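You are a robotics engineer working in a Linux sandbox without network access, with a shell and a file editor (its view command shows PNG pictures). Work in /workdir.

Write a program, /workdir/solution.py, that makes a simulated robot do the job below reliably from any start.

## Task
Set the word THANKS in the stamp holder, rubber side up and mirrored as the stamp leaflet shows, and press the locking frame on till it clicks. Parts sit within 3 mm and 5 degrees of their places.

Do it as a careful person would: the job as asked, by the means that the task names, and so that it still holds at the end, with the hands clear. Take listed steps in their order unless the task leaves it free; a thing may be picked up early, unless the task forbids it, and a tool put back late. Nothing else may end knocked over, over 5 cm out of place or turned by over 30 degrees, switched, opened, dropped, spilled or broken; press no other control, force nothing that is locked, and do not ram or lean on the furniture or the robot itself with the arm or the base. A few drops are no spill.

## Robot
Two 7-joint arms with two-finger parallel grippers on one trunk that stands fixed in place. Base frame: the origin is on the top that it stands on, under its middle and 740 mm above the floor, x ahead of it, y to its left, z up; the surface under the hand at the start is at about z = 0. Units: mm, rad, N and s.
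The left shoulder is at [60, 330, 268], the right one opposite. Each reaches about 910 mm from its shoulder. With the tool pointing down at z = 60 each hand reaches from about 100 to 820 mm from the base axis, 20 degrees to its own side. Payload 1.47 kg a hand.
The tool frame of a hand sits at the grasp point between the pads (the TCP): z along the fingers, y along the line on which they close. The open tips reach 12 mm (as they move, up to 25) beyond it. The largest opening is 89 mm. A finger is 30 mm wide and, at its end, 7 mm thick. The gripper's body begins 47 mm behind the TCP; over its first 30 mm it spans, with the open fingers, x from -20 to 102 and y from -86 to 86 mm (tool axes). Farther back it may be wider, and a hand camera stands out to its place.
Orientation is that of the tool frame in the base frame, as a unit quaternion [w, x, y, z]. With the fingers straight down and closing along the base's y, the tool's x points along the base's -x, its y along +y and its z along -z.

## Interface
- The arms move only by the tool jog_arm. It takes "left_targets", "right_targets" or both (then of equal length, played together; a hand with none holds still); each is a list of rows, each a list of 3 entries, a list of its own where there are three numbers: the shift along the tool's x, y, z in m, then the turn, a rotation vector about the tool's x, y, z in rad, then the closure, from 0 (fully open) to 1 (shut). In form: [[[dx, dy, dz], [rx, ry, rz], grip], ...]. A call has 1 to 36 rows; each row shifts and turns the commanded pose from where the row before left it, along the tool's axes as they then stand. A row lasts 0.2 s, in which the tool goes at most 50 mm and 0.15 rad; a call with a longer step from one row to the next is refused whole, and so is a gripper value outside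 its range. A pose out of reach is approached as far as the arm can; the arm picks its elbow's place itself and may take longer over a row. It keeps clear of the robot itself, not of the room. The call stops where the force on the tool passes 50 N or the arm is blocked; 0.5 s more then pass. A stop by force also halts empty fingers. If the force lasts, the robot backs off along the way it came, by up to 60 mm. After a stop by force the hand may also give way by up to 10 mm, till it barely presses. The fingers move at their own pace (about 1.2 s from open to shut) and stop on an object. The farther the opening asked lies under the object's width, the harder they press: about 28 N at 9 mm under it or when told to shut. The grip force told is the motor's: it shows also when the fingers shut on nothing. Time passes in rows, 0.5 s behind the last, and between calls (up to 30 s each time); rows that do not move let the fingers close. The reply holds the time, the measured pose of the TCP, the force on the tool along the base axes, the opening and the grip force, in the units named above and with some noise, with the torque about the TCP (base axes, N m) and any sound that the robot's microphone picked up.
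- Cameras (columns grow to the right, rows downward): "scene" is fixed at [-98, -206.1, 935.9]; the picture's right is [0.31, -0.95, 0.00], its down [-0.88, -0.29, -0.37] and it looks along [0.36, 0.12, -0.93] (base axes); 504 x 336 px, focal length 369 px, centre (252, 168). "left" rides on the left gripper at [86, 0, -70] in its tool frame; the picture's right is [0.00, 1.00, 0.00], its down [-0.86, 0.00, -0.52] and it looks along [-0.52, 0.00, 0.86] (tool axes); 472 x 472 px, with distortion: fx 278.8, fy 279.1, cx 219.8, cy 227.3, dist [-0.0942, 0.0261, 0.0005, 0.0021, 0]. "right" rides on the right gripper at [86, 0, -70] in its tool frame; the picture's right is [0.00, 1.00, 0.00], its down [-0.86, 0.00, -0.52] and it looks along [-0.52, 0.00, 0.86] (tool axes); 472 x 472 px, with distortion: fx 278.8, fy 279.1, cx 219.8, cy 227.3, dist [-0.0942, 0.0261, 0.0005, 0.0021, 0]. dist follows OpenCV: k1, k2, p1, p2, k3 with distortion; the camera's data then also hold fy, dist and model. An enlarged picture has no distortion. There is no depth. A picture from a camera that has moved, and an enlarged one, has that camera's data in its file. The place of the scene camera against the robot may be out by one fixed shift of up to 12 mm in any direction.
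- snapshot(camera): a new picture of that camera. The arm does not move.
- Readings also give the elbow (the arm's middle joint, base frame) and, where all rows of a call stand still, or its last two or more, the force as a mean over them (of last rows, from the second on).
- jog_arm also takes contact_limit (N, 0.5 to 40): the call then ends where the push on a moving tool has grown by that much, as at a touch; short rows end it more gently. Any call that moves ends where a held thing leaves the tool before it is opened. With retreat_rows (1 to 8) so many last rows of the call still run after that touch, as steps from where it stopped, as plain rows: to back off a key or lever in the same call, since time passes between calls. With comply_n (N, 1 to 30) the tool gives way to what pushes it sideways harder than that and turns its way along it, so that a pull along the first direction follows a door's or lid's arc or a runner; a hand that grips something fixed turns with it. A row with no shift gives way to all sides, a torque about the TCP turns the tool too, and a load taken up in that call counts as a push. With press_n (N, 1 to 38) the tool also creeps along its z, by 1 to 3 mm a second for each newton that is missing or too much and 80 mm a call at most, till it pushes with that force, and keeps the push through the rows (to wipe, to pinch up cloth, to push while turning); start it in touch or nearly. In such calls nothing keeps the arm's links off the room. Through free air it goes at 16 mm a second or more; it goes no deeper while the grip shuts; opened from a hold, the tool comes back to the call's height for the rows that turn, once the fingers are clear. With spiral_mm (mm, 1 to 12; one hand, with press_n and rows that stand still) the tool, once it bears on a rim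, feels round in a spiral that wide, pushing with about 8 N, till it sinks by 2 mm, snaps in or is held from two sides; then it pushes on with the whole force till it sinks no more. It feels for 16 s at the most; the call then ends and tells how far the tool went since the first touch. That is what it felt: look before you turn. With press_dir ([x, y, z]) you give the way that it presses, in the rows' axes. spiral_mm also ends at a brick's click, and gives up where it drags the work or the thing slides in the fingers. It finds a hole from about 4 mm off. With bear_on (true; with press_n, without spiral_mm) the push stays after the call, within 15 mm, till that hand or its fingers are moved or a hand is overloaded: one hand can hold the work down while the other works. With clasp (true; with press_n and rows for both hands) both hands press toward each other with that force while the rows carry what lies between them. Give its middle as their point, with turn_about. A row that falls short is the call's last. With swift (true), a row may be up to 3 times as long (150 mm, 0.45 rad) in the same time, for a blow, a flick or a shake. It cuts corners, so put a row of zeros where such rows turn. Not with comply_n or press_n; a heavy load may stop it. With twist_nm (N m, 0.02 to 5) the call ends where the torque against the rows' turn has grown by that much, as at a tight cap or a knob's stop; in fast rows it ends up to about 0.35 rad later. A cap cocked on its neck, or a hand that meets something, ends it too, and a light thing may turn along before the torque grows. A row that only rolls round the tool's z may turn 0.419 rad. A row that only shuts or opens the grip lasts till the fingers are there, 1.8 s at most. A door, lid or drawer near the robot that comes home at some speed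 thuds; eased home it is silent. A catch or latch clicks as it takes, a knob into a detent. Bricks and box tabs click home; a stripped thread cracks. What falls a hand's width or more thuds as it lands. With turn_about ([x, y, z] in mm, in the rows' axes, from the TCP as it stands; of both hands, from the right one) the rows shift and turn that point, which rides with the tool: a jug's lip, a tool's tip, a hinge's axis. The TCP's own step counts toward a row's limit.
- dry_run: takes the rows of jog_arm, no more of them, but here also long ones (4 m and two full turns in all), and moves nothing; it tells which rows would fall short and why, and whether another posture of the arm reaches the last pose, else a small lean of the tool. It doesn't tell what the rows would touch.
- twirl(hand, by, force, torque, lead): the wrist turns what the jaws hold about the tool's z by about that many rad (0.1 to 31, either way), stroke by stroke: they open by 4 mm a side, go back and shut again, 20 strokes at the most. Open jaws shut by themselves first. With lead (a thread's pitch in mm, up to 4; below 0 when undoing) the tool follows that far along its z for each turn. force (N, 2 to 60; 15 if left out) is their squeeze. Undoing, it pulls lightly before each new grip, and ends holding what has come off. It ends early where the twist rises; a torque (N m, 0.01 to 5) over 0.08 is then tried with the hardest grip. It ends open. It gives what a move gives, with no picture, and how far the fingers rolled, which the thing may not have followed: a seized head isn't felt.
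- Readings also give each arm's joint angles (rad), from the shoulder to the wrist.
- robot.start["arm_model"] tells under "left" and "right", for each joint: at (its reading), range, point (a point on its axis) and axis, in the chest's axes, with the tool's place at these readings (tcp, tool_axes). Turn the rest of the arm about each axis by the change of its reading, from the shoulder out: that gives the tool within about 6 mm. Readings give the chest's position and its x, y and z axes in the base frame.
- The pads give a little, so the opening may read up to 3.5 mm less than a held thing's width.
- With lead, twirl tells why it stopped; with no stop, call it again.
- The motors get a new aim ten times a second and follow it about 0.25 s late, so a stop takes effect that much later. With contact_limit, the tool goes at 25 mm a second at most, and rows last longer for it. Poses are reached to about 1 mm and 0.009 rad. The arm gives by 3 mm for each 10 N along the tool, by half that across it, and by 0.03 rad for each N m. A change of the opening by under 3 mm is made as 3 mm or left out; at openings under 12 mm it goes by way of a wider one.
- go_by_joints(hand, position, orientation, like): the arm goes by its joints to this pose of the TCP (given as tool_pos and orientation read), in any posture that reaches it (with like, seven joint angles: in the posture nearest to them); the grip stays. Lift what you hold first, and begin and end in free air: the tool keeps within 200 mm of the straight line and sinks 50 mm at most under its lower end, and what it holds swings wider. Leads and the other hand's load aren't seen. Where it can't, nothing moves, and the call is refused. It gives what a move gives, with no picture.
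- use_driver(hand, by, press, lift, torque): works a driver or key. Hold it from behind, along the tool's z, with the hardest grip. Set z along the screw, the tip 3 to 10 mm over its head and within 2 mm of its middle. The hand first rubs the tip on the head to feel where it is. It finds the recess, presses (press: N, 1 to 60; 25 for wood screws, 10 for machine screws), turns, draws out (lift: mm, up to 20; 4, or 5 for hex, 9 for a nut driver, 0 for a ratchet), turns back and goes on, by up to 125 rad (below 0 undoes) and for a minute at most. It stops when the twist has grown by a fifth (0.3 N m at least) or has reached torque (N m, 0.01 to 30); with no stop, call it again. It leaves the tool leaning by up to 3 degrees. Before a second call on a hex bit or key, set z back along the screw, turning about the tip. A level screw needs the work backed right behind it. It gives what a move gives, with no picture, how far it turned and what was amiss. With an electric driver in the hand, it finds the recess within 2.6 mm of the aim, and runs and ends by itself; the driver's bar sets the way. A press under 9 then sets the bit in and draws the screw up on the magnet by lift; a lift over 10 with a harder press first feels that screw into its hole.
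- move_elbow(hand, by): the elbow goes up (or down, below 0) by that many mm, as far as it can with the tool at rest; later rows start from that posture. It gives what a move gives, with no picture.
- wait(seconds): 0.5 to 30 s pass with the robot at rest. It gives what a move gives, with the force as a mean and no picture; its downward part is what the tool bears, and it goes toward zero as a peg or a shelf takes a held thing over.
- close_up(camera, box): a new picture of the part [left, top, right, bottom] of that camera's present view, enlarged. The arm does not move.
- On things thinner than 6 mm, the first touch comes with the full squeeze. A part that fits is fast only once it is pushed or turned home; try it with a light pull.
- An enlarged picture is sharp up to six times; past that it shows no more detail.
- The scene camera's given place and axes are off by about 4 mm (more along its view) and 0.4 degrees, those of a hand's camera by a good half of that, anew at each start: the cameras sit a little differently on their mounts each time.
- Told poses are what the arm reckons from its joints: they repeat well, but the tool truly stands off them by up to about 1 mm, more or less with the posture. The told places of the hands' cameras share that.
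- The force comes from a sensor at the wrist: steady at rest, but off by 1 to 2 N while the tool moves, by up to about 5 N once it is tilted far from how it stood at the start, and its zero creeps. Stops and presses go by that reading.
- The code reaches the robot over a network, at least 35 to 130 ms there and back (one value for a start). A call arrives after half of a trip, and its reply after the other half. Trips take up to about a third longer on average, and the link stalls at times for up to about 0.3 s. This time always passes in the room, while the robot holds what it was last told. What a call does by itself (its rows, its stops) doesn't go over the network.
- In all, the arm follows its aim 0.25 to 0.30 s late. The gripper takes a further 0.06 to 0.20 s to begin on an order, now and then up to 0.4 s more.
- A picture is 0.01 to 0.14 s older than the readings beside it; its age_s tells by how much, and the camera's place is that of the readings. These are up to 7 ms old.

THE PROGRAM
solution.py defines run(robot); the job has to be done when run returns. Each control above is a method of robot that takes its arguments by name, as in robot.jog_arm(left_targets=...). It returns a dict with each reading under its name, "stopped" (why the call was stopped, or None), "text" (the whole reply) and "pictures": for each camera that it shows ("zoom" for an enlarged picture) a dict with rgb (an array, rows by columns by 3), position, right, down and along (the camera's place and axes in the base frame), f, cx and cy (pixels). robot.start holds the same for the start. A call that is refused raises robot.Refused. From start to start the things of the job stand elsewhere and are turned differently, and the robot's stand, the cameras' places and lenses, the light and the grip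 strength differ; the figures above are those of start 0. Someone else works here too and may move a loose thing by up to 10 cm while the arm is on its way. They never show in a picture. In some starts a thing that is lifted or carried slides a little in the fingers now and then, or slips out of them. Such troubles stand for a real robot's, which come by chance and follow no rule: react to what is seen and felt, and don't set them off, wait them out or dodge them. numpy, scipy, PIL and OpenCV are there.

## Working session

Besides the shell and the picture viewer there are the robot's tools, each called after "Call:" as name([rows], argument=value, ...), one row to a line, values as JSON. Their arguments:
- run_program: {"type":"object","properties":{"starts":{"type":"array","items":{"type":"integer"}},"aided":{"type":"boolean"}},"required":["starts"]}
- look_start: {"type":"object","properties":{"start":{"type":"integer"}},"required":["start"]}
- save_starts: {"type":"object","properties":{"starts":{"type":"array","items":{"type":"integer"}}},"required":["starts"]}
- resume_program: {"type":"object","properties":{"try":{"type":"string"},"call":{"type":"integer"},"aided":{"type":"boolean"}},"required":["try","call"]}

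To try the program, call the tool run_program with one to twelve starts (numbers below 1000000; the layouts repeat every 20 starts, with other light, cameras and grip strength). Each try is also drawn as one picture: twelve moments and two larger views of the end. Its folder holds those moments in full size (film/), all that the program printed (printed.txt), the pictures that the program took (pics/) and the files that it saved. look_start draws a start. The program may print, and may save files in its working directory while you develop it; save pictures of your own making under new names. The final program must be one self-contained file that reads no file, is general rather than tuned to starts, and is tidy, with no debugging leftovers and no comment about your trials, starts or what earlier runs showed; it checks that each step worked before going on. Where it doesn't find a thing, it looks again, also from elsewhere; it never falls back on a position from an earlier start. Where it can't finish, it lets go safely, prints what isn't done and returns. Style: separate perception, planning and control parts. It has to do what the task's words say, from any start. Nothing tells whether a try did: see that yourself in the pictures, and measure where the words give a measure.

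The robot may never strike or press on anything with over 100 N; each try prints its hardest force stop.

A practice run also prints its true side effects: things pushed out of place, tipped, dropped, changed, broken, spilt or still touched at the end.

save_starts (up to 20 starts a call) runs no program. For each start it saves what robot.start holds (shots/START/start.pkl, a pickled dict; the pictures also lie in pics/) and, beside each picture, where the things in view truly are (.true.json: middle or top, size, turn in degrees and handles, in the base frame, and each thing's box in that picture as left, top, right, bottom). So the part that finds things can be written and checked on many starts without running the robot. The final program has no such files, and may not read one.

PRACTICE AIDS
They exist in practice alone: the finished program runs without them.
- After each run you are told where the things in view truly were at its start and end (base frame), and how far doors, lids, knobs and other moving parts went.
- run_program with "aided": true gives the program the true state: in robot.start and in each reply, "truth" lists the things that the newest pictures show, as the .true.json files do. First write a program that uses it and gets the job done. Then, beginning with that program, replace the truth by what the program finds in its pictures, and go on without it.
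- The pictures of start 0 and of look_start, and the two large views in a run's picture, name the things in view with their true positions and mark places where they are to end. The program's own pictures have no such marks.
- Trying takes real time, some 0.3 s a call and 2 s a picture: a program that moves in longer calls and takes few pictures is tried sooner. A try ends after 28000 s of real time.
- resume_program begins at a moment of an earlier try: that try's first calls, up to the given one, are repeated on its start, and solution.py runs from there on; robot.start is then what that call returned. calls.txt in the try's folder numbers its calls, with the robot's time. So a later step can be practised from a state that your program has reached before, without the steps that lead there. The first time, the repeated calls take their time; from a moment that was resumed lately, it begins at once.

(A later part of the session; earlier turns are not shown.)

Call:
run_program(starts=[62,63,67,68,69,71,73,74,75,77,78], aided=true)

```text
start 62: the program ran to its end; ended at 515 s after 503 calls; force stops 0; side effects: none; picture: runs/042_start62/film.png
truly, at the start (base frame, mm): pink letter peg middle [238.0, 131.0, 28.0], turned -51.0 degrees; yellow letter peg middle [424.0, -136.0, 28.0], turned 131.0 degrees; green letter peg middle [174.0, -141.0, 11.0], turned -112.0 degrees; blue letter peg middle [240.0, 27.0, 28.0], turned -30.0 degrees; orange letter peg middle [177.0, -7.0, 10.0], turned -78.0 degrees; purple letter peg middle [223.0, -95.0, 28.0], turned -51.0 degrees; locking frame middle [395.0, 0.0, 18.0], turned -88.0 degrees; stamp leaflet middle [567.0, -59.0, 133.0], turned -91.0 degrees; stamp holder middle [309.0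, 0.0, 21.0], turned -90.0 degrees; stamp project board middle [327.0, 0.0, 14.0], turned -90.0 degrees
truly, at the end (base frame, mm): pink letter peg middle [310.0, -57.0, 38.0], turned -90.0 degrees; yellow letter peg middle [310.0, -34.0, 38.0], turned -90.0 degrees; green letter peg middle [310.0, -10.0, 38.0], turned -90.0 degrees; blue letter peg middle [310.0, 13.0, 38.0], turned -90.0 degrees; orange letter peg middle [309.0, 36.0, 38.0], turned -90.0 degrees; purple letter peg middle [309.0, 59.0, 38.0], turned -90.0 degrees; locking frame middle [309.0, 1.0, 30.0], turned -90.0 degrees; red twine spool middle [677.0, -530.0, 40.0], turned 90.0 degrees
The word is set and the frame has clicked on.

start 63: the program ran to its end; ended at 511 s after 507 calls; force stops 0; side effects: none; picture: runs/042_start63/film.png
truly, at the start (base frame, mm): pink letter peg middle [177.0, 207.0, 10.0], turned -80.0 degrees; yellow letter peg middle [414.0, -144.0, 28.0], turned 13.0 degrees; green letter peg middle [304.0, -137.0, 28.0], turned -114.0 degrees; blue letter peg middle [349.0, 121.0, 28.0], turned 144.0 degrees; orange letter peg middle [252.0, -87.0, 28.0], turned -74.0 degrees; purple letter peg middle [223.0, -40.0, 28.0], turned 132.0 degrees; locking frame middle [395.0, 0.0, 18.0], turned -88.0 degrees; stamp leaflet middle [567.0, 1.0, 133.0], turned -90.0 degrees; stamp holder middle [309.0, 0.0, 21.0], turned -90.0 degrees; stamp project board middle [327.0, 0.0, 14.0], turned -90.0 degrees
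truly, at the end (base frame, mm): pink letter peg middle [310.0, -57.0, 38.0], turned -90.0 degrees; yellow letter peg middle [310.0, -34.0, 38.0], turned 91.0 degrees; green letter peg middle [310.0, -10.0, 38.0], turned -90.0 degrees; blue letter peg middle [310.0, 13.0, 38.0], turned -90.0 degrees; orange letter peg middle [309.0, 36.0, 38.0], turned -90.0 degrees; purple letter peg middle [309.0, 59.0, 38.0], turned 90.0 degrees; locking frame middle [310.0, 1.0, 30.0], turned -90.0 degrees; red twine spool middle [677.0, -530.0, 40.0], turned 90.0 degrees
Looking again: the H is no longer where it was
The word is set and the frame has clicked on.

start 67: the program ran to its end; ended at 942 s after 804 calls; force stops 0; side effects: none; picture: runs/042_start67/film.png
truly, at the start (base frame, mm): pink letter peg middle [270.0, 173.0, 28.0], turned -62.0 degrees; yellow letter peg middle [333.0, -173.0, 28.0], turned 109.0 degrees; green letter peg middle [70.0, 63.0, 11.0], turned -105.0 degrees; blue letter peg middle [129.0, 152.0, 28.0], turned 24.0 degrees; orange letter peg middle [65.0, -51.0, 11.0], turned 132.0 degrees; purple letter peg middle [142.0, -110.0, 28.0], turned -14.0 degrees; locking frame middle [305.0, -29.0, 18.0], turned -108.0 degrees; stamp leaflet middle [489.0, -46.0, 133.0], turned -87.0 degrees; stamp project board middle [227.0, 0.0, 14.0], turned -90.0 degrees; stamp holder middle [209.0, 0.0, 21.0], turned -90.0 degrees
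truly, at the end (base frame, mm): pink letter peg middle [210.0, -55.0, 38.0], turned -90.0 degrees; yellow letter peg middle [210.0, -32.0, 38.0], turned 90.0 degrees; green letter peg middle [210.0, -9.0, 38.0], turned -90.0 degrees; blue letter peg middle [210.0, 14.0, 38.0], turned 90.0 degrees; orange letter peg middle [209.0, 37.0, 38.0], turned -89.0 degrees; purple letter peg middle [210.0, 60.0, 38.0], turned 90.0 degrees; locking frame middle [210.0, 2.0, 30.0], turned -89.0 degrees; red twine spool middle [577.0, -530.0, 40.0], turned 90.0 degrees
Looking again: the part slipped out of the fingers
Looking again: the part slipped out of the fingers
Looking again: the right arm was stopped on its way: stopped in row 6 (right hand): the held thing left the tool; the commanded pose is now the measured one
Looking again: the K is no longer where it was
Looking again: the S is no longer where it was
The word is set and the frame has clicked on.

start 68: the program ran to its end; ended at 569 s after 541 calls; force stops 0; side effects: none; picture: runs/042_start68/film.png
truly, at the start (base frame, mm): pink letter peg middle [217.0, 92.0, 28.0], turned 82.0 degrees; yellow letter peg middle [347.0, -319.0, 18.0], turned -150.0 degrees; green letter peg middle [324.0, 89.0, 28.0], turned 147.0 degrees; blue letter peg middle [170.0, -85.0, 10.0], turned -92.0 degrees; orange letter peg middle [168.0, -158.0, 11.0], turned 98.0 degrees; purple letter peg middle [249.0, -19.0, 28.0], turned -160.0 degrees; locking frame middle [383.0, -40.0, 18.0], turned 91.0 degrees; stamp leaflet middle [567.0, -53.0, 133.0], turned -92.0 degrees; stamp holder middle [309.0, -50.0, 21.0], turned -90.0 degrees; stamp project board middle [327.0, -50.0, 14.0], turned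 -90.0 degrees
truly, at the end (base frame, mm): pink letter peg middle [310.0, -106.0, 38.0], turned -90.0 degrees; yellow letter peg middle [310.0, -83.0, 38.0], turned -90.0 degrees; green letter peg middle [310.0, -60.0, 38.0], turned -90.0 degrees; blue letter peg middle [310.0, -37.0, 38.0], turned 90.0 degrees; orange letter peg middle [310.0, -14.0, 38.0], turned -90.0 degrees; purple letter peg middle [309.0, 10.0, 38.0], turned -90.0 degrees; locking frame middle [310.0, -49.0, 30.0], turned 90.0 degrees; red twine spool middle [677.0, -580.0, 40.0], turned 90.0 degrees
The word is set and the frame has clicked on.

start 69: the program ran to its end; ended at 525 s after 517 calls; force stops 0; side effects: none; picture: runs/042_start69/film.png
truly, at the start (base frame, mm): pink letter peg middle [139.0, -46.0, 28.0], turned 12.0 degrees; yellow letter peg middle [297.0, -122.0, 28.0], turned -125.0 degrees; green letter peg middle [142.0, 157.0, 28.0], turned -11.0 degrees; blue letter peg middle [58.0, -98.0, 10.0], turned 30.0 degrees; orange letter peg middle [205.0, 143.0, 28.0], turned 149.0 degrees; purple letter peg middle [126.0, 10.0, 28.0], turned -152.0 degrees; locking frame middle [295.0, 0.0, 18.0], turned -88.0 degrees; stamp leaflet middle [482.0, -91.0, 133.0], turned -92.0 degrees; stamp holder middle [209.0, 0.0, 21.0], turned -90.0 degrees; stamp project board middle [227.0, 0.0, 14.0], turned -90.0 degrees; purple scrapbook album middle [517.0, 575.0, 48.0], turned -95.0 degrees; grey scrapbook album middle [517.0, 575.0, 16.0], turned -87.0 degrees
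truly, at the end (base frame, mm): pink letter peg middle [210.0, -57.0, 38.0], turned -90.0 degrees; yellow letter peg middle [210.0, -33.0, 38.0], turned -90.0 degrees; green letter peg middle [210.0, -10.0, 38.0], turned -90.0 degrees; blue letter peg middle [210.0, 13.0, 38.0], turned -90.0 degrees; orange letter peg middle [210.0, 36.0, 38.0], turned -90.0 degrees; purple letter peg middle [210.0, 59.0, 38.0], turned -90.0 degrees; locking frame middle [210.0, 1.0, 30.0], turned -90.0 degrees; red twine spool middle [577.0, -530.0, 40.0], turned 90.0 degrees; stamp leaflet middle [482.0, -91.0, 133.0], turned -92.0 degrees
The word is set and the frame has clicked on.

start 71: the program ran to its end; ended at 1169 s after 1036 calls; force stops 0; side effects: none; picture: runs/042_start71/film.png
truly, at the start (base frame, mm): pink letter peg middle [206.0, 192.0, 28.0], turned 14.0 degrees; yellow letter peg middle [288.0, -112.0, 28.0], turned -58.0 degrees; green letter peg middle [73.0, 144.0, 11.0], turned -37.0 degrees; blue letter peg middle [263.0, 174.0, 28.0], turned 105.0 degrees; orange letter peg middle [60.0, 102.0, 11.0], turned 117.0 degrees; locking frame middle [295.0, 50.0, 18.0], turned -88.0 degrees; stamp leaflet middle [475.0, 34.0, 133.0], turned -87.0 degrees; stamp holder middle [209.0, 50.0, 21.0], turned -90.0 degrees; stamp project board middle [227.0, 50.0, 14.0], turned -90.0 degrees; purple scrapbook album middle [517.0, 625.0, 48.0], turned -95.0 degrees; grey scrapbook album middle [517.0, 625.0, 16.0], turned -87.0 degrees; crimper leaflet middle [536.0, 50.0, 723.0], turned -90.0 degrees
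truly, at the end (base frame, mm): pink letter peg middle [210.0, -5.0, 38.0], turned -90.0 degrees; yellow letter peg middle [210.0, 18.0, 38.0], turned -90.0 degrees; green letter peg middle [209.0, 41.0, 38.0], turned -90.0 degrees; blue letter peg middle [209.0, 64.0, 38.0], turned 90.0 degrees; orange letter peg middle [209.0, 87.0, 38.0], turned -90.0 degrees; purple letter peg middle [209.0, 110.0, 38.0], turned -90.0 degrees; locking frame middle [209.0, 52.0, 30.0], turned -90.0 degrees; red twine spool middle [577.0, -480.0, 40.0], turned 90.0 degrees
Looking again: the K is no longer where it was
The word is set and the frame has clicked on.

start 73: the program ran to its end; ended at 619 s after 568 calls; force stops 0; side effects: none; picture: runs/042_start73/film.png
truly, at the start (base frame, mm): pink letter peg middle [248.0, 244.0, 28.0], turned 177.0 degrees; yellow letter peg middle [437.0, -126.0, 28.0], turned 102.0 degrees; green letter peg middle [165.0, -38.0, 10.0], turned 57.0 degrees; blue letter peg middle [250.0, 70.0, 28.0], turned 84.0 degrees; orange letter peg middle [252.0, -31.0, 28.0], turned 164.0 degrees; purple letter peg middle [184.0, 168.0, 10.0], turned -56.0 degrees; locking frame middle [395.0, 50.0, 18.0], turned -88.0 degrees; stamp holder middle [309.0, 50.0, 21.0], turned -90.0 degrees; stamp leaflet middle [585.0, 72.0, 133.0], turned -96.0 degrees; stamp project board middle [327.0, 50.0, 14.0], turned -90.0 degrees
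truly, at the end (base frame, mm): pink letter peg middle [309.0, -6.0, 38.0], turned -90.0 degrees; yellow letter peg middle [309.0, 17.0, 38.0], turned 90.0 degrees; green letter peg middle [309.0, 40.0, 38.0], turned -91.0 degrees; blue letter peg middle [310.0, 63.0, 38.0], turned 90.0 degrees; orange letter peg middle [310.0, 86.0, 38.0], turned -90.0 degrees; purple letter peg middle [310.0, 109.0, 38.0], turned 90.0 degrees; locking frame middle [310.0, 51.0, 30.0], turned -90.0 degrees; red twine spool middle [677.0, -480.0, 40.0], turned 90.0 degrees
Looking again: the fingers shut to 0.0 mm
Looking again: the part slipped out of the fingers
The word is set and the frame has clicked on.

start 74: the program ran to its end; ended at 824 s after 688 calls; force stops 0; side effects: none; picture: runs/042_start74/film.png
truly, at the start (base frame, mm): pink letter peg middle [88.0, 233.0, 10.0], turned -166.0 degrees; yellow letter peg middle [308.0, -75.0, 28.0], turned -50.0 degrees; green letter peg middle [153.0, -124.0, 28.0], turned 33.0 degrees; blue letter peg middle [196.0, 202.0, 28.0], turned -100.0 degrees; orange letter peg middle [153.0, -27.0, 28.0], turned -117.0 degrees; purple letter peg middle [78.0, -50.0, 11.0], turned -67.0 degrees; locking frame middle [295.0, 50.0, 18.0], turned -88.0 degrees; stamp leaflet middle [474.0, 61.0, 133.0], turned -88.0 degrees; stamp holder middle [209.0, 50.0, 21.0], turned -90.0 degrees; stamp project board middle [227.0, 50.0, 14.0], turned -90.0 degrees
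truly, at the end (base frame, mm): pink letter peg middle [209.0, -5.0, 38.0], turned -90.0 degrees; yellow letter peg middle [209.0, 18.0, 38.0], turned -90.0 degrees; green letter peg middle [210.0, 41.0, 38.0], turned -90.0 degrees; blue letter peg middle [210.0, 64.0, 38.0], turned 90.0 degrees; orange letter peg middle [209.0, 87.0, 38.0], turned -90.0 degrees; purple letter peg middle [209.0, 110.0, 38.0], turned -90.0 degrees; locking frame middle [209.0, 52.0, 30.0], turned -90.0 degrees; red twine spool middle [577.0, -480.0, 40.0], turned 90.0 degrees
The word is set and the frame has clicked on.

start 75: the program ran to its end; ended at 490 s after 492 calls; force stops 0; side effects: none; picture: runs/042_start75/film.png
truly, at the start (base frame, mm): pink letter peg middle [266.0, 68.0, 28.0], turned -145.0 degrees; yellow letter peg middle [376.0, -290.0, 28.0], turned 89.0 degrees; green letter peg middle [320.0, 11.0, 28.0], turned 24.0 degrees; blue letter peg middle [167.0, -210.0, 10.0], turned -68.0 degrees; orange letter peg middle [222.0, 89.0, 28.0], turned -115.0 degrees; purple letter peg middle [253.0, -168.0, 28.0], turned 160.0 degrees; locking frame middle [395.0, -100.0, 18.0], turned -88.0 degrees; stamp leaflet middle [580.0, -17.0, 133.0], turned -84.0 degrees; stamp holder middle [309.0, -100.0, 21.0], turned -90.0 degrees; stamp project board middle [327.0, -100.0, 14.0], turned -90.0 degrees; purple scrapbook album middle [617.0, 475.0, 48.0], turned -95.0 degrees; grey scrapbook album middle [617.0, 475.0, 16.0], turned -87.0 degrees
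truly, at the end (base frame, mm): pink letter peg middle [310.0, -156.0, 38.0], turned -90.0 degrees; yellow letter peg middle [310.0, -133.0, 38.0], turned 90.0 degrees; green letter peg middle [310.0, -111.0, 38.0], turned -90.0 degrees; blue letter peg middle [310.0, -87.0, 38.0], turned -90.0 degrees; orange letter peg middle [310.0, -64.0, 38.0], turned -90.0 degrees; purple letter peg middle [310.0, -41.0, 38.0], turned -90.0 degrees; locking frame middle [310.0, -99.0, 30.0], turned -90.0 degrees; stamp holder middle [310.0, -99.0, 21.0], turned -90.0 degrees; stamp project board middle [327.0, -100.0, 14.0], turned -90.0 degrees; red twine spool middle [677.0, -630.0, 40.0], turned 90.0 degrees
The word is set and the frame has clicked on.

start 77: the program ran to its end; ended at 518 s after 487 calls; force stops 0; side effects: none; picture: runs/042_start77/film.png
truly, at the start (base frame, mm): pink letter peg middle [296.0, 177.0, 28.0], turned 82.0 degrees; yellow letter peg middle [392.0, -133.0, 28.0], turned 27.0 degrees; green letter peg middle [253.0, -110.0, 28.0], turned 175.0 degrees; blue letter peg middle [256.0, 111.0, 28.0], turned 153.0 degrees; orange letter peg middle [223.0, 25.0, 28.0], turned -113.0 degrees; purple letter peg middle [168.0, -129.0, 11.0], turned -83.0 degrees; locking frame middle [395.0, 50.0, 18.0], turned -88.0 degrees; stamp leaflet middle [569.0, -26.0, 133.0], turned -88.0 degrees; stamp holder middle [309.0, 50.0, 21.0], turned -90.0 degrees; stamp project board middle [327.0, 50.0, 14.0], turned -90.0 degrees
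truly, at the end (base frame, mm): pink letter peg middle [310.0, -7.0, 38.0], turned -90.0 degrees; yellow letter peg middle [310.0, 16.0, 38.0], turned 90.0 degrees; green letter peg middle [309.0, 39.0, 38.0], turned -90.0 degrees; blue letter peg middle [310.0, 63.0, 38.0], turned 90.0 degrees; orange letter peg middle [309.0, 86.0, 38.0], turned -90.0 degrees; purple letter peg middle [309.0, 109.0, 38.0], turned 90.0 degrees; locking frame middle [310.0, 51.0, 30.0], turned -90.0 degrees; red twine spool middle [677.0, -480.0, 40.0], turned 90.0 degrees
The word is set and the frame has clicked on.

start 78: the program ran to its end; ended at 502 s after 504 calls; force stops 0; side effects: none; picture: runs/042_start78/film.png
truly, at the start (base frame, mm): pink letter peg middle [219.0, -33.0, 28.0], turned 49.0 degrees; yellow letter peg middle [385.0, -164.0, 28.0], turned 89.0 degrees; green letter peg middle [169.0, 106.0, 10.0], turned 67.0 degrees; blue letter peg middle [246.0, 187.0, 28.0], turned -69.0 degrees; orange letter peg middle [268.0, -128.0, 28.0], turned 46.0 degrees; purple letter peg middle [335.0, -117.0, 28.0], turned -161.0 degrees; locking frame middle [401.0, 12.0, 18.0], turned -71.0 degrees; stamp leaflet middle [588.0, 42.0, 133.0], turned -84.0 degrees; stamp holder middle [309.0, 0.0, 21.0], turned -90.0 degrees; stamp project board middle [327.0, 0.0, 14.0], turned -90.0 degrees
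truly, at the end (base frame, mm): pink letter peg middle [309.0, -56.0, 38.0], turned -90.0 degrees; yellow letter peg middle [309.0, -33.0, 38.0], turned 90.0 degrees; green letter peg middle [309.0, -10.0, 38.0], turned -90.0 degrees; blue letter peg middle [309.0, 13.0, 38.0], turned 90.0 degrees; orange letter peg middle [309.0, 37.0, 38.0], turned -90.0 degrees; purple letter peg middle [309.0, 60.0, 38.0], turned -90.0 degrees; locking frame middle [309.0, 2.0, 30.0], turned -90.0 degrees; red twine spool middle [677.0, -530.0, 40.0], turned 90.0 degrees
The word is set and the frame has clicked on.
```

```bash
cd /workdir; ls; ls dev dev/src; wc -l dev/src/*.py solution.py; cat dev/build.sh; ls runs | tail -20
```

```text
dev
pics
runs
shots
solution.py
start0
dev:
_e.py
a.png
b.png
base0.py
build.sh
col.py
col2.py
col3.py
data.py
dims.py
dumps.py
e1.py
e2.py
ed.py
ed.sh
env.sh
exp.sh
fix.pkl
fl.sh
letters.pkl
lg.sh
m0.png
m1.png
mont.py
o1.txt
o2.txt
ov.py
sol.py
sol_old.py
src
src_bak_ctx4
src_bak_ctx5a
src_bak_ctx6a
src_bak_ctx7a
src_bak_ctx7b
t10.py
t11.py
t12.py
t13.py
t14.py
t15.py
t16.py
t17.py
t18.py
t19.py
t2.py
t20.py
t21.py
t3.py
t4.py
t5.py
t6.py
t7.py
t8.py
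t9.py
t_find.py
t_held.py
t_held2.py
t_held2_lib.py
t_held3.py
t_hover.py
t_ng.py
t_ng2.py
t_peg.py
t_peg2.py
t_plan.py
t_real.py
t_reg.py
t_route.py
t_route2.py
t_seat.py
t_sw10.py
t_sw2.py
t_sw3.py
t_sw4.py
t_sw5.py
t_sw6.py
t_sw7.py
t_sw8.py
t_sw9.py
t_swings.py
t_view.py
x_common.py
x_drop.py
x_pegdrop.py
x_res.py
x_swing.py
x_swing2.py
x_swing3.py
x_swing4.py

dev/src:
p1_base.py
p2_fit.py
p3_find.py
p4_scene.py
p5_plan.py
p6_control.py
p7_job.py
p9_dev.py
   350 dev/src/p1_base.py
   183 dev/src/p2_fit.py
   384 dev/src/p3_find.py
    68 dev/src/p4_scene.py
   634 dev/src/p5_plan.py
   176 dev/src/p6_control.py
   746 dev/src/p7_job.py
    26 dev/src/p9_dev.py
  2567 solution.py
  5134 total
#!/bin/bash
# build.sh: dev build -> sol.py and ../solution.py ; build.sh final: strip DEV lines
cd /workdir/dev; cat src/p*.py > sol.py
if [ "$1" = final ]; then grep -v '# DEV$' sol.py > ../solution.py; else cp sol.py ../solution.py; fi
037_start7
038_start0
038_start20
039_start40
039_start49
039_start51
039_start54
040_start0
041_start49
042_start62
042_start63
042_start67
042_start68
042_start69
042_start71
042_start73
042_start74
042_start75
042_start77
042_start78
```

```bash
cd /workdir; for d in runs/042_*; do echo $d $(grep -c "declined go_by" $d/log.txt) $(grep -c "leg declined" $d/log.txt) $(wc -l < $d/log.txt); done; grep -n "fingers shut" runs/042_*/log.txt
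```

```text
runs/042_start62 0 0 410
runs/042_start63 0 0 397
runs/042_start67 0 0 609
runs/042_start68 0 0 436
runs/042_start69 2 6 413
runs/042_start71 0 0 738
runs/042_start73 0 0 450
runs/042_start74 0 0 530
runs/042_start75 0 0 390
runs/042_start77 0 0 387
runs/042_start78 0 0 405
runs/042_start73/log.txt:48:MISHAP the fingers shut to 0.0 mm
```

```bash
cd /workdir/dev; cat src/p1_base.py src/p2_fit.py
```

```text
"""Set THANKS in the stamp holder, mirrored as the leaflet shows, and click the locking frame on.

Parts of the program: geometry, the kit, perception, planning, control, the job.
Lengths are in mm, angles in rad, poses are 4 x 4 matrices in the base frame.
"""
import collections
import functools
import heapq
import itertools
import math
import re
from dataclasses import dataclass, field

import cv2
import numpy as np
from scipy.optimize import least_squares
from scipy.spatial.transform import Rotation

# ======================================================================================
# Geometry
# ======================================================================================

X, Y, Z = np.eye(3)
DEG = np.pi / 180


def turn(vector):
    """The rotation matrix of a rotation vector."""
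    x, y, z = map(float, vector)
    angle = math.sqrt(x * x + y * y + z * z) + 1e-12
    a, b = math.sin(angle) / angle, 2 * (math.sin(angle / 2) / angle) ** 2
    return np.array([[1 - b * (y * y + z * z), b * x * y - a * z, b * x * z + a * y],
                     [b * x * y + a * z, 1 - b * (x * x + z * z), b * y * z - a * x],
                     [b * x * z - a * y, b * y * z + a * x, 1 - b * (x * x + y * y)]])


def turn_vector(matrix):
    """The rotation vector of a rotation matrix or a pose."""
    axis = np.array([matrix[2, 1] - matrix[1, 2], matrix[0, 2] - matrix[2, 0], matrix[1, 0] - matrix[0, 1]]) / 2
    sine, cosine = math.hypot(*axis) + 1e-12, (matrix[0, 0] + matrix[1, 1] + matrix[2, 2] - 1) / 2
    return axis * math.atan2(sine, cosine) / sine if cosine > -0.9 else Rotation.from_matrix(matrix[:3, :3]).as_rotvec()


def pose(axes=None, at=(0, 0, 0)):
    result = np.eye(4)
    if axes is not None:
        result[:3, :3] = axes
    result[:3, 3] = at
    return result


def level_pose(x, y, z, yaw):
    return pose(turn(Z * yaw), (x, y, z))


def shifted(start, shift):
    return pose(start[:3, :3], start[:3, 3] + shift)


def inverse(a):
    return pose(a[:3, :3].T, -a[:3, :3].T @ a[:3, 3])


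def apply(a, points):
    return np.asarray(points, float) @ a[:3, :3].T + a[:3, 3]


def unit(vector):
    return vector / (np.linalg.norm(vector, axis=-1, keepdims=True) + 1e-12)


def wrap(angle):
    return (angle + np.pi) % (2 * np.pi) - np.pi


def heading(vector):
    return float(np.arctan2(vector[1], vector[0]))


def angle_between(a, b):
    return float(np.arccos(np.clip(unit(a) @ unit(b), -1, 1)))


def blend(a, b, share):
    return pose(a[:3, :3] @ turn(share * turn_vector(inverse(a) @ b)), a[:3, 3] + share * (b[:3, 3] - a[:3, 3]))


def gap(a, b):
    """Distance and angle between two poses."""
    return math.dist(a[:3, 3], b[:3, 3]), math.acos(min(1.0, max(-1.0, (np.vdot(a[:3, :3], b[:3, :3]) - 1) / 2)))


def is_near(a, b, distance, degrees):
    apart, angle = gap(a, b)
    return apart < distance and angle < degrees * DEG


class Box:
    """A cuboid, given by two corners in a frame of its own."""

    SIGNS = np.array(list(itertools.product((-1, 1), repeat=3)))

    def __init__(self, low, high, frame=None):
        low, high = np.array(low, float), np.array(high, float)
        self.half = np.abs(high - low) / 2
        self.pose = (np.eye(4) if frame is None else frame) @ pose(at=(low + high) / 2)

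    def placed(self, frame, grown=0.0):
        return Box(-self.half - grown, self.half + grown, frame @ self.pose)

    def distance(self, points):
        excess = np.abs(apply(inverse(self.pose), points)) - self.half
        return np.linalg.norm(np.maximum(excess, 0), axis=-1) + np.minimum(excess.max(-1), 0)

    def hides(self, points, eye):
        """Whether the box lies between the eye and each point."""
        local = inverse(self.pose)
        start = apply(local, points)
        way = apply(local, eye) - start
        way[np.abs(way) < 1e-9] = 1e-9
        a, b = (-self.half - start) / way, (self.half - start) / way
        enter, leave = np.minimum(a, b).max(-1), np.maximum(a, b).min(-1)
        return (enter < leave) & (leave > 0) & (enter < 1)

    def corners(self):
        return apply(self.pose, self.SIGNS * self.half)

    def skin(self, step):
        """Points on the surface, at most a step apart."""
        ticks = [np.linspace(-h, h, int(np.ceil(2 * h / step)) + 1) for h in self.half]
        grid = np.stack(np.meshgrid(*ticks), -1).reshape(-1, 3)
        return apply(self.pose, grid[(np.abs(grid) > self.half - 1e-6).any(1)])


class Shape:
    """A solid as boxes, and as the edges that a camera sees of it.

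    Each edge point has a direction and the normals of the two faces that meet in it. It shows when
    the number of these faces that look at the eye lies in its range. With light_top, the first
    face is lighter than what lies beyond the edge. A real edge may lie off by the shape's play.
    """

    RIDGE, OUTLINE, GROOVE = (1, 2), (1, 1), (2, 2)

    def __init__(self, step, light_top=False, play=0.2):
        self.step, self.light_top, self.play = step, light_top, play
        self.boxes = []
        self.table = np.zeros((0, 14))

    def line(self, start, end, face_a, face_b, shows):
        start, end = np.array(start, float), np.array(end, float)
        count = max(2, int(round(np.linalg.norm(end - start) / self.step)))
        points = start + np.outer((np.arange(count) + 0.5) / count, end - start)
        rest = np.r_[unit(end - start), face_a, face_b, shows]
        self.table = np.vstack([self.table, np.hstack([points, np.tile(rest, (count, 1))])])

    def ring(self, half, z, radius, face, shows, middle=(0, 0), sides=(X, -X, Y, -Y), outward=1):
        """The straight parts of a level rectangle with rounded corners."""
        half = np.r_[half, 0]
        for side in sides:
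            along = np.cross(Z, side)
            centre = np.r_[middle, z] + side * half
            reach = along * (np.abs(along) @ half - radius - 0.3)
            self.line(centre - reach, centre + reach, face, outward * side, shows)

    def uprights(self, half, low, high, radius, middle=(0, 0)):
        """The outlines of the four rounded upright corners of a prism."""
        for angle in (np.arange(12) + 0.5) * np.pi / 6:
            out, before, after = (turn(Z * (angle + d)) @ X for d in (0, -np.pi / 12, np.pi / 12))
            foot = np.r_[middle, 0] + np.sign(out) * (np.r_[half, 0] - radius) * (1, 1, 0) + radius * out
            self.line(foot + Z * (low + 0.5), foot + Z * (high - 0.5), before, after, self.OUTLINE)

    def block(self, half, low, high, middle=(0, 0)):
        self.boxes.append(Box(np.r_[np.subtract(middle, half), low], np.r_[np.add(middle, half), high]))

    def edges_seen(self, eye):
        """Points, directions and outward directions of the edges that show from an eye in the shape's frame."""
        return self._edges_seen(tuple(3 * np.round(eye / 3)))

    @functools.lru_cache(maxsize=512)
    def _edges_seen(self, eye):
        view = eye - self.table[:, :3]
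        facing = sum(np.einsum('ij,ij->i', self.table[:, k:k + 3], view) > 0 for k in (6, 9))
        rows = self.table[(facing >= self.table[:, 12]) & (facing <= self.table[:, 13])]
        for box in self.boxes:
            rows = rows[~box.placed(np.eye(4), -0.45).hides(rows[:, :3], eye)]
        return rows[:, :3], rows[:, 3:6], rows[:, 9:12]

    def solids(self, at, grown=0.0):
        return [box.placed(at, grown) for box in self.boxes]


# ======================================================================================
# The kit
# ======================================================================================
# Each part's frame lies in the middle of its underside, z up. A peg's letter has its top
# toward +y. The holder's x runs along the row toward the word's first letter.

WORD = 'THANKS'
BOARD_HALF, MAT_TOP, RAIL_WIDTH, RAIL_TOP = (220.0, 115.0), 10.0, 12.5, 28.0
PEG_FOOT, PEG_BODY, PEG_PAD, PEG_LETTER = (10.0, 12.0), (10.0, 9.0), (8.8, 7.8), (6.0, 6.6)
PEG_SHOULDER, PEG_BODY_TOP, PEG_PAD_TOP, PEG_HEIGHT = 11.6, 33.0, 34.2, 35.6
HOLDER_HALF, HOLDER_HEIGHT = (83.8, 23.0), 22.0
POCKET_HALF, POCKET_PITCH, POCKET_DEPTH = (10.3, 12.3), 23.1, 12.0
FRAME_HALF, FRAME_WINDOW = (88.0, 23.0), (68.3, 9.5)
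FRAME_TAB, FRAME_HEIGHT = 10.0, 16.0
LEAFLET_HALF_WIDTH, LEAFLET_DEPTH, LEAFLET_HEIGHT, LEAFLET_LEAN = 210.0, 195.0, 265.0, 28 * DEG

MAT_COLOUR, WOOD_COLOUR, POCKET_COLOUR = (87, 105, 96), (165, 132, 93), (80, 63, 44)
PAPER_COLOUR, TABLE_COLOUR, HEAD_COLOUR = (195, 195, 195), (167, 155, 134), (135, 128, 125)
# Each peg's paint: its hue, the leeway in hue, and the saturations between which a pixel comes to count.
PAINTS = {'T': (4, 22, 0.18, 0.30), 'H': (83, 12, 0.55, 0.75), 'A': (177, 18, 0.30, 0.42),
          'N': (-116, 20, 0.35, 0.50), 'K': (61, 12, 0.66, 0.80), 'S': (-62, 24, 0.25, 0.38)}

STROKE_WIDTH = 2.35
_S_HALF = [(-3.9, 3.9), (-2.2, 5.2), (0, 5.5), (2.4, 5.1), (3.8, 3.9), (4.15, 2.4), (3.2, 0.8), (0, 0)]
STROKES = {
    'T': [[(-5, 5.5), (5, 5.5)], [(0, 5.5), (0, -5.5)]],
    'H': [[(-4.5, -5.5), (-4.5, 5.5)], [(4.5, -5.5), (4.5, 5.5)], [(-4.5, 0), (4.5, 0)]],
    'A': [[(-5, -5.5), (0, 5.5), (5, -5.5)], [(-3.5, -2.4), (3.5, -2.4)]],
    'N': [[(-4.5, 5.5), (-4.5, -5.5), (4.5, 5.5), (4.5, -5.5)]],
    'K': [[(4, -5.5), (4, 5.5)], [(4, -1.1), (-4.5, 5.5)], [(1.2, 1.1), (-4.7, -5.5)]],
    'S': [_S_HALF, [(-x, -y) for x, y in _S_HALF]],
}
SAME_UPSIDE_DOWN = 'HNS'


def pocket_x(index):
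    return (2.5 - index) * POCKET_PITCH


def seat(letter):
    """A letter's place in the holder's frame."""
    return pose(at=(pocket_x(WORD.index(letter)), 0, HOLDER_HEIGHT - POCKET_DEPTH))


def on_mat(part):
    return level_pose(*part[:2, 3], MAT_TOP, heading(part[:3, 0]))


def add_letter(shape, letter, at=np.eye(4)):
    """The raised strokes on a peg's pad, with the edges that lie clear of the other strokes."""
    boxes, edges = [], Shape(shape.step)
    for stroke in STROKES[letter]:
        for start, end in zip(stroke, stroke[1:]):
            way = np.subtract(end, start)
            frame, length, half = at @ level_pose(*start, 0, heading(way)), np.linalg.norm(way), STROKE_WIDTH / 2
            boxes.append(Box((0, -half, PEG_PAD_TOP - 1), (length, half, PEG_HEIGHT + 1), frame))
            for side, (z, shows) in itertools.product((-1, 1), ((PEG_PAD_TOP, Shape.GROOVE), (PEG_HEIGHT, Shape.OUTLINE))):
                edges.line(*apply(frame, [(0, side * half, z), (length, side * half, z)]), Z, side * frame[:3, 1], shows)
    clear = np.all([box.distance(edges.table[:, :3]) > -0.15 for box in boxes], axis=0)
    shape.table = np.vstack([shape.table, edges.table[clear]])
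    shape.boxes += [Box(-box.half + Z, box.half - Z, box.pose) for box in boxes]
    return shape


def make_peg(letter=None):
    shape = Shape(1.0)
    shape.block(PEG_FOOT, 0, PEG_SHOULDER)
    shape.block(PEG_BODY, PEG_SHOULDER, PEG_BODY_TOP)
    shape.block(PEG_PAD, PEG_BODY_TOP, PEG_PAD_TOP)
    if letter:
        add_letter(shape, letter)
    else:
        shape.block(PEG_LETTER, PEG_PAD_TOP, PEG_HEIGHT)
    shape.ring(PEG_FOOT, 0, 1.2, -Z, Shape.RIDGE)
    shape.ring(PEG_FOOT, PEG_SHOULDER, 1.2, Z, Shape.RIDGE, sides=(Y, -Y))
    shape.ring(PEG_BODY, PEG_SHOULDER, 1.2, Z, Shape.GROOVE, sides=(Y, -Y))
    shape.ring(PEG_BODY, PEG_BODY_TOP, 1.2, Z, Shape.RIDGE)
    shape.ring(PEG_PAD, PEG_BODY_TOP, 1.0, Z, Shape.GROOVE)
    shape.ring(PEG_PAD, PEG_PAD_TOP, 1.0, Z, Shape.RIDGE)
    shape.uprights(PEG_FOOT, 0, PEG_SHOULDER, 1.2)
    shape.uprights(PEG_BODY, PEG_SHOULDER, PEG_BODY_TOP, 1.2)
    return shape


def make_holder():
    shape = Shape(2.0, light_top=True)
    shape.block(HOLDER_HALF, 0, HOLDER_HEIGHT)
    shape.ring(HOLDER_HALF, HOLDER_HEIGHT, 3.0, Z, Shape.RIDGE)
    for index in range(len(WORD)):
        shape.ring(POCKET_HALF, HOLDER_HEIGHT, 0.5, Z, Shape.RIDGE, (pocket_x(index), 0), outward=-1)
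    return shape


def make_row():
    """The heads of the pegs when all are seated, in the holder's frame."""
    shape, floor = Shape(1.5, play=0.45), HOLDER_HEIGHT - POCKET_DEPTH
    for index, letter in enumerate(WORD):
        middle = (pocket_x(index), 0)
        add_letter(shape, letter, seat(letter))
        shape.block(PEG_BODY, HOLDER_HEIGHT, floor + PEG_BODY_TOP, middle)
        shape.block(PEG_PAD, floor + PEG_BODY_TOP, floor + PEG_PAD_TOP, middle)
        shape.ring(PEG_BODY, floor + PEG_BODY_TOP, 1.2, Z, Shape.RIDGE, middle)
        shape.ring(PEG_PAD, floor + PEG_BODY_TOP, 1.0, Z, Shape.GROOVE, middle)
        shape.ring(PEG_PAD, floor + PEG_PAD_TOP, 1.0, Z, Shape.RIDGE, middle)
    return shape


def make_frame():
    shape = Shape(2.0, light_top=True)
    rail = (FRAME_HALF[1] - FRAME_WINDOW[1]) / 2
    end = (FRAME_HALF[0] - FRAME_WINDOW[0]) / 2
    for sign in (-1, 1):
        shape.block((FRAME_HALF[0], rail), FRAME_TAB, FRAME_HEIGHT, (0, sign * (FRAME_HALF[1] - rail)))
        shape.block((end, FRAME_HALF[1]), FRAME_TAB, FRAME_HEIGHT, (sign * (FRAME_HALF[0] - end), 0))
        shape.block((1.8, 13), 0, FRAME_TAB, (sign * (FRAME_HALF[0] - 1.8), 0))
    for z, face in ((FRAME_HEIGHT, Z), (FRAME_TAB, -Z)):
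        shape.ring(FRAME_HALF, z, 3.0, face, Shape.RIDGE)
        shape.ring(FRAME_WINDOW, z, 0.5, face, Shape.RIDGE, outward=-1)
    return shape


def make_board():
    shape = Shape(5.0)
    shape.block(BOARD_HALF, 0, MAT_TOP)
    mat_half = (BOARD_HALF[0] - RAIL_WIDTH, BOARD_HALF[1])
    shape.ring(mat_half, MAT_TOP, 0, Z, Shape.RIDGE, sides=(Y, -Y))
    shape.ring(mat_half, MAT_TOP, 0, Z, Shape.GROOVE, sides=(X, -X), outward=-1)
    for sign in (-1, 1):
        half, middle = (RAIL_WIDTH / 2, BOARD_HALF[1]), (sign * (BOARD_HALF[0] - RAIL_WIDTH / 2), 0)
        shape.block(half, MAT_TOP, RAIL_TOP, middle)
        shape.ring(half, RAIL_TOP, 0, Z, Shape.RIDGE, middle, sides=(X, -X))
    return shape


def make_leaflet():
    """The leaflet on its stand; its frame lies in the middle of its lower edge, y away from the robot."""
    shape = Shape(5.0)
    half = LEAFLET_HALF_WIDTH + 80  # its ends are found only roughly
    for top in np.linspace(0, LEAFLET_HEIGHT, 19)[1:]:
        front = (top - LEAFLET_HEIGHT / 18) * np.tan(LEAFLET_LEAN)
        shape.boxes.append(Box((-half, front, 0), (half, LEAFLET_DEPTH, top)))
    return shape


PEG, HOLDER, ROW, FRAME = make_peg(), make_holder(), make_row(), make_frame()
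BOARD, LEAFLET = make_board(), make_leaflet()
LETTERS = {letter: add_letter(Shape(0.7), letter) for letter in WORD}
LETTERED = {letter: make_peg(letter) for letter in WORD}
PEG_MIDDLE = np.array([0, 0, PEG_HEIGHT / 2])
PEG_CORNERS = np.vstack([box.corners() for box in PEG.boxes])
SKIN_DEPTH = 1.5
PEG_SKIN = np.vstack([box.skin(6) for box in PEG.solids(np.eye(4), -SKIN_DEPTH)[:2]] + [Z * (PEG_HEIGHT - SKIN_DEPTH)])
FRAME_CORNERS = np.array([(x * FRAME_WINDOW[0], y * FRAME_WINDOW[1], FRAME_TAB) for x in (-1, 1) for y in (-1, 1)])
FRAME_SKIN = np.vstack([box.skin(6) for box in FRAME.solids(np.eye(4), -SKIN_DEPTH)])
FRAME_MIDDLE = Z * (FRAME_TAB + FRAME_HEIGHT) / 2
FRAME_OVER = pose(turn(X * np.pi), 2 * FRAME_MIDDLE)  # turns the frame over and leaves its plate in place
FRAME_SEAT = pose(at=(0, 0, HOLDER_HEIGHT - FRAME_TAB))
HALF_TURN = pose(turn(Z * np.pi))


# ======================================================================================
# Perception
# ======================================================================================

class View:
    """An undistorted picture with the pose of its camera."""

    def __init__(self, picture, mount_fix=np.eye(4), balance=np.ones(3), blockers=()):
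        axes = np.stack([picture['right'], picture['down'], picture['along']], 1)
        self.told = pose(Rotation.from_matrix(axes).as_matrix(), picture['position'])
        self.pose = self.told @ mount_fix
        self.f = float(picture['f'])
        self.centre = np.array([picture['cx'], picture['cy']], float) - 0.5
        self.rgb = np.asarray(picture['rgb'], np.float32) * np.float32(balance)
        self.smooth = cv2.GaussianBlur(self.rgb, (0, 0), 1.1)
        self.size = np.array(self.rgb.shape[1::-1])
        self.blockers = list(blockers)

    @property
    def eye(self):
        return self.pose[:3, 3]

    def project(self, points):
        local = apply(inverse(self.pose), points)
        return self.centre + self.f * local[..., :2] / np.maximum(local[..., 2:], 1e-3)

    def scale(self, point):
        """Pixels per mm at a point."""
        return self.f / max(apply(inverse(self.pose), point)[2], 1.0)

    def rays(self, pixels):
        flat = (np.asarray(pixels, float) - self.centre) / self.f
        return np.concatenate([flat, np.ones_like(flat[..., :1])], -1) @ self.pose[:3, :3].T

    def on_level(self, pixels, z):
        rays = self.rays(pixels)
        return self.eye + rays * (z - self.eye[2]) / np.minimum(rays[..., 2:], -1e-3)

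    def flattened(self, image, frame, reach, step):
        """An image of this view redrawn on a frame's xy plane, so many steps to each side of its origin."""
        corners = np.array([(0, 0), (2, 0), (2, 2), (0, 2)]) * reach
        pixels = self.project(apply(frame, np.c_[(corners - reach) * step, np.zeros(4)]))
        warp = cv2.getPerspectiveTransform(np.float32(pixels), np.float32(corners))
        return cv2.warpPerspective(image, warp, tuple((2 * reach + 1).tolist()), borderMode=cv2.BORDER_REPLICATE)

    def shows(self, points, margin=3, blockers=()):
        pixels = self.project(points)
        seen = ((pixels >= margin) & (pixels <= self.size - 1 - margin)).all(-1)
        for box in [*self.blockers, *blockers]:
            seen &= ~box.hides(points, self.eye)
        return seen


def sample(image, pixels):
    """Values of an image at an array of positions with two leading axes."""
    pixels = np.asarray(pixels, np.float32)
    return cv2.remap(image, pixels[..., 0], pixels[..., 1], cv2.INTER_LINEAR, borderMode=cv2.BORDER_REPLICATE)


@dataclass
class Matches:
    """Edge points of a shape, and the edges of a picture that they were matched with."""
    points: np.ndarray
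    normals: np.ndarray
    targets: np.ndarray
    strength: np.ndarray

    def misses(self, view, at):
        return np.einsum('ij,ij->i', view.project(apply(at, self.points)) - self.targets, self.normals)


def match_edges(view, shape, at, reach, blockers=()):
    """For each visible edge point, the best edge of the picture within a reach (mm) across it."""
    edges = shape.edges_seen(apply(inverse(at), view.eye))
    seen = view.shows(apply(at, edges[0]), blockers=blockers)
    points, directions, outward = (part[seen] for part in edges)
    if len(points) < 4:
        return Matches(points[:0], np.zeros((0, 2)), np.zeros((0, 2)), np.zeros(0))
    pixels = view.project(apply(at, points))
    along = unit(view.project(apply(at, points + 0.2 * directions)) - pixels)
    normals = along[:, ::-1] * (1, -1)
    away = view.project(apply(at, points + 0.2 * outward)) - pixels
    normals *= np.where(np.einsum('ij,ij->i', normals, away) < 0, -1, 1)[:, None]
    span = max(2.0, reach * view.scale(apply(at, points.mean(0))))
    steps = np.arange(-int(span) - 3, int(span) + 4)
    across = pixels[:, None] + steps[None, :, None] * normals[:, None]
    profile = sum(sample(view.smooth, across + side * along[:, None]) for side in (-2, 0, 2)) / 3
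    change = (profile[:, 2:] - profile[:, :-2]) / 2
    slope = np.linalg.norm(change, axis=-1)
    if shape.light_top:
        slope *= np.where(change[..., 0] > 0, 0.2, 1)
    before, here, after = slope[:, :-2], slope[:, 1:-1], slope[:, 2:]
    steps = steps[2:-2]
    rating = np.where((here >= before) & (here > after), here, 0) * np.exp(-0.5 * (steps / (0.7 * span)) ** 2)
    rows, best = np.arange(len(points)), rating.argmax(1)
    a, b, c = before[rows, best], here[rows, best], after[rows, best]
    offset = steps[best] + np.clip(0.5 * (a - c) / np.minimum(a - 2 * b + c, -1e-6), -0.5, 0.5)
    strength = np.where(rating[rows, best] > 0, b, 0)
    return Matches(points, normals, pixels + offset[:, None] * normals, strength)


@dataclass
class Fit:
    """A fitted pose, the share of the visible edge that the pictures confirm, and the fit's looseness."""
    pose: np.ndarray
    support: float
    count: int
    spread: np.ndarray = field(default_factory=lambda: np.full(6, np.inf))


# How far a fit may shift along and turn about each axis.
NEARLY_FIXED = (0.3, 0.3, 0.3, 0.005, 0.005, 0.01)
ON_LEVEL = (20, 20, 0.01, 1e-4, 1e-4, 0.5)
NEAR_LEVEL = (20, 20, 1, 0.003, 0.003, 0.5)
ROUGHLY_LEVEL = (20, 20, 4, 0.008, 0.008, 0.5)
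ANY_WAY = (20, 20, 8, 0.3, 0.3, 0.5)
EDGE_FAINT, EDGE_CLEAR = 1.5, 5.0


def edge_weight(strength):
    return np.clip((strength - EDGE_FAINT) / (EDGE_CLEAR - EDGE_FAINT), 0, 1)


def fit_pose(views, shape, start, freedom=ON_LEVEL, reaches=(2.5, 1.5, 0.8, 0.5), axes=np.eye(3), blockers=(),
             expected=None):
    """Move a shape till its edges lie on those of the views.

    freedom tells how far it may shift along and turn about the given axes from the expected pose.
    """
    middle = shape.table[:, :3].mean(0)
    expected = start if expected is None else expected
    stiffness = np.diag(1 / np.square(freedom))
    at, spread = start.copy(), np.full(6, np.inf)
    for reach in reaches:
        found = [(view, match_edges(view, shape, at, reach, blockers)) for view in views]
        found = [(view, m) for view, m in found if len(m.points)]
        if not found:
            return Fit(start, 0.0, 0)
        for _ in range(4):
            pivot = apply(at, middle)
            drift = np.r_[axes.T @ (pivot - apply(expected, middle)),
                          axes.T @ turn_vector(at[:3, :3] @ expected[:3, :3].T)]
            normal, pull = stiffness.copy(), -stiffness @ drift
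            for view, m in found:
                world = apply(at, m.points)
                local = apply(inverse(view.pose), world)
                lens = np.c_[m.normals, -np.einsum('ij,ij->i', m.normals, local[:, :2]) / local[:, 2]]
                slope = (lens * view.f / local[:, 2:]) @ view.pose[:3, :3].T
                jacobian = np.c_[slope @ axes, np.cross(world - pivot, slope) @ axes]
                miss = m.misses(view, at)
                tolerance = max(0.6, 0.25 * reach * view.scale(pivot))
                weight = edge_weight(m.strength) / (1 + (miss / tolerance) ** 2) ** 2 / (2 * tolerance) ** 2
                normal += jacobian.T @ (jacobian * weight[:, None])
                pull -= jacobian.T @ (miss * weight)
            step = np.linalg.solve(normal, pull)
            at = pose(turn(axes @ step[3:]), pivot + axes @ step[:3]) @ pose(at=-pivot) @ at
        spread = np.sqrt(np.diag(np.linalg.inv(normal)))
    agree = np.concatenate([edge_weight(m.strength) * (np.abs(m.misses(view, at)) < max(1.0, shape.play * view.scale(pivot)))
                            for view, m in found])
    return Fit(at, float(agree.mean()), len(agree), spread)


def solve_mount(views, fits):
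    """The error of a hand camera's told pose, and the holder's pose, from views of it from several sides."""
    found = [match_edges(view, HOLDER, fit.pose, 0.6) for view, fit in zip(views, fits)]
    mean = np.mean([fit.pose[:3, 3] for fit in fits], axis=0)
    yaw = heading(fits[0].pose[:3, 0])
    prior = np.r_[[4.0] * 3, [0.006] * 3, 1e3, 1e3, 1.0, 1.0, np.tile([0.3] * 3 + [0.0015] * 3, len(views))]

    def unpack(v):
        return pose(turn(v[3:6]), v[:3]), level_pose(mean[0] + v[6], mean[1] + v[7], MAT_TOP + v[8], yaw + v[9])

    def residuals(v):
        fix, holder = unpack(v)
        parts = [v / prior]
        for view, m, slack in zip(views, found, v[10:].reshape(-1, 6)):
            seen_at = view.pose @ inverse(view.told @ fix) @ holder @ pose(turn(slack[3:]), slack[:3])
            parts.append(np.arcsinh(m.misses(view, seen_at) / 0.5) * edge_weight(m.strength) * 0.3)
        return np.concatenate(parts)

    return unpack(least_squares(residuals, np.zeros(len(prior)), x_scale=np.minimum(prior, 1)).x)
```

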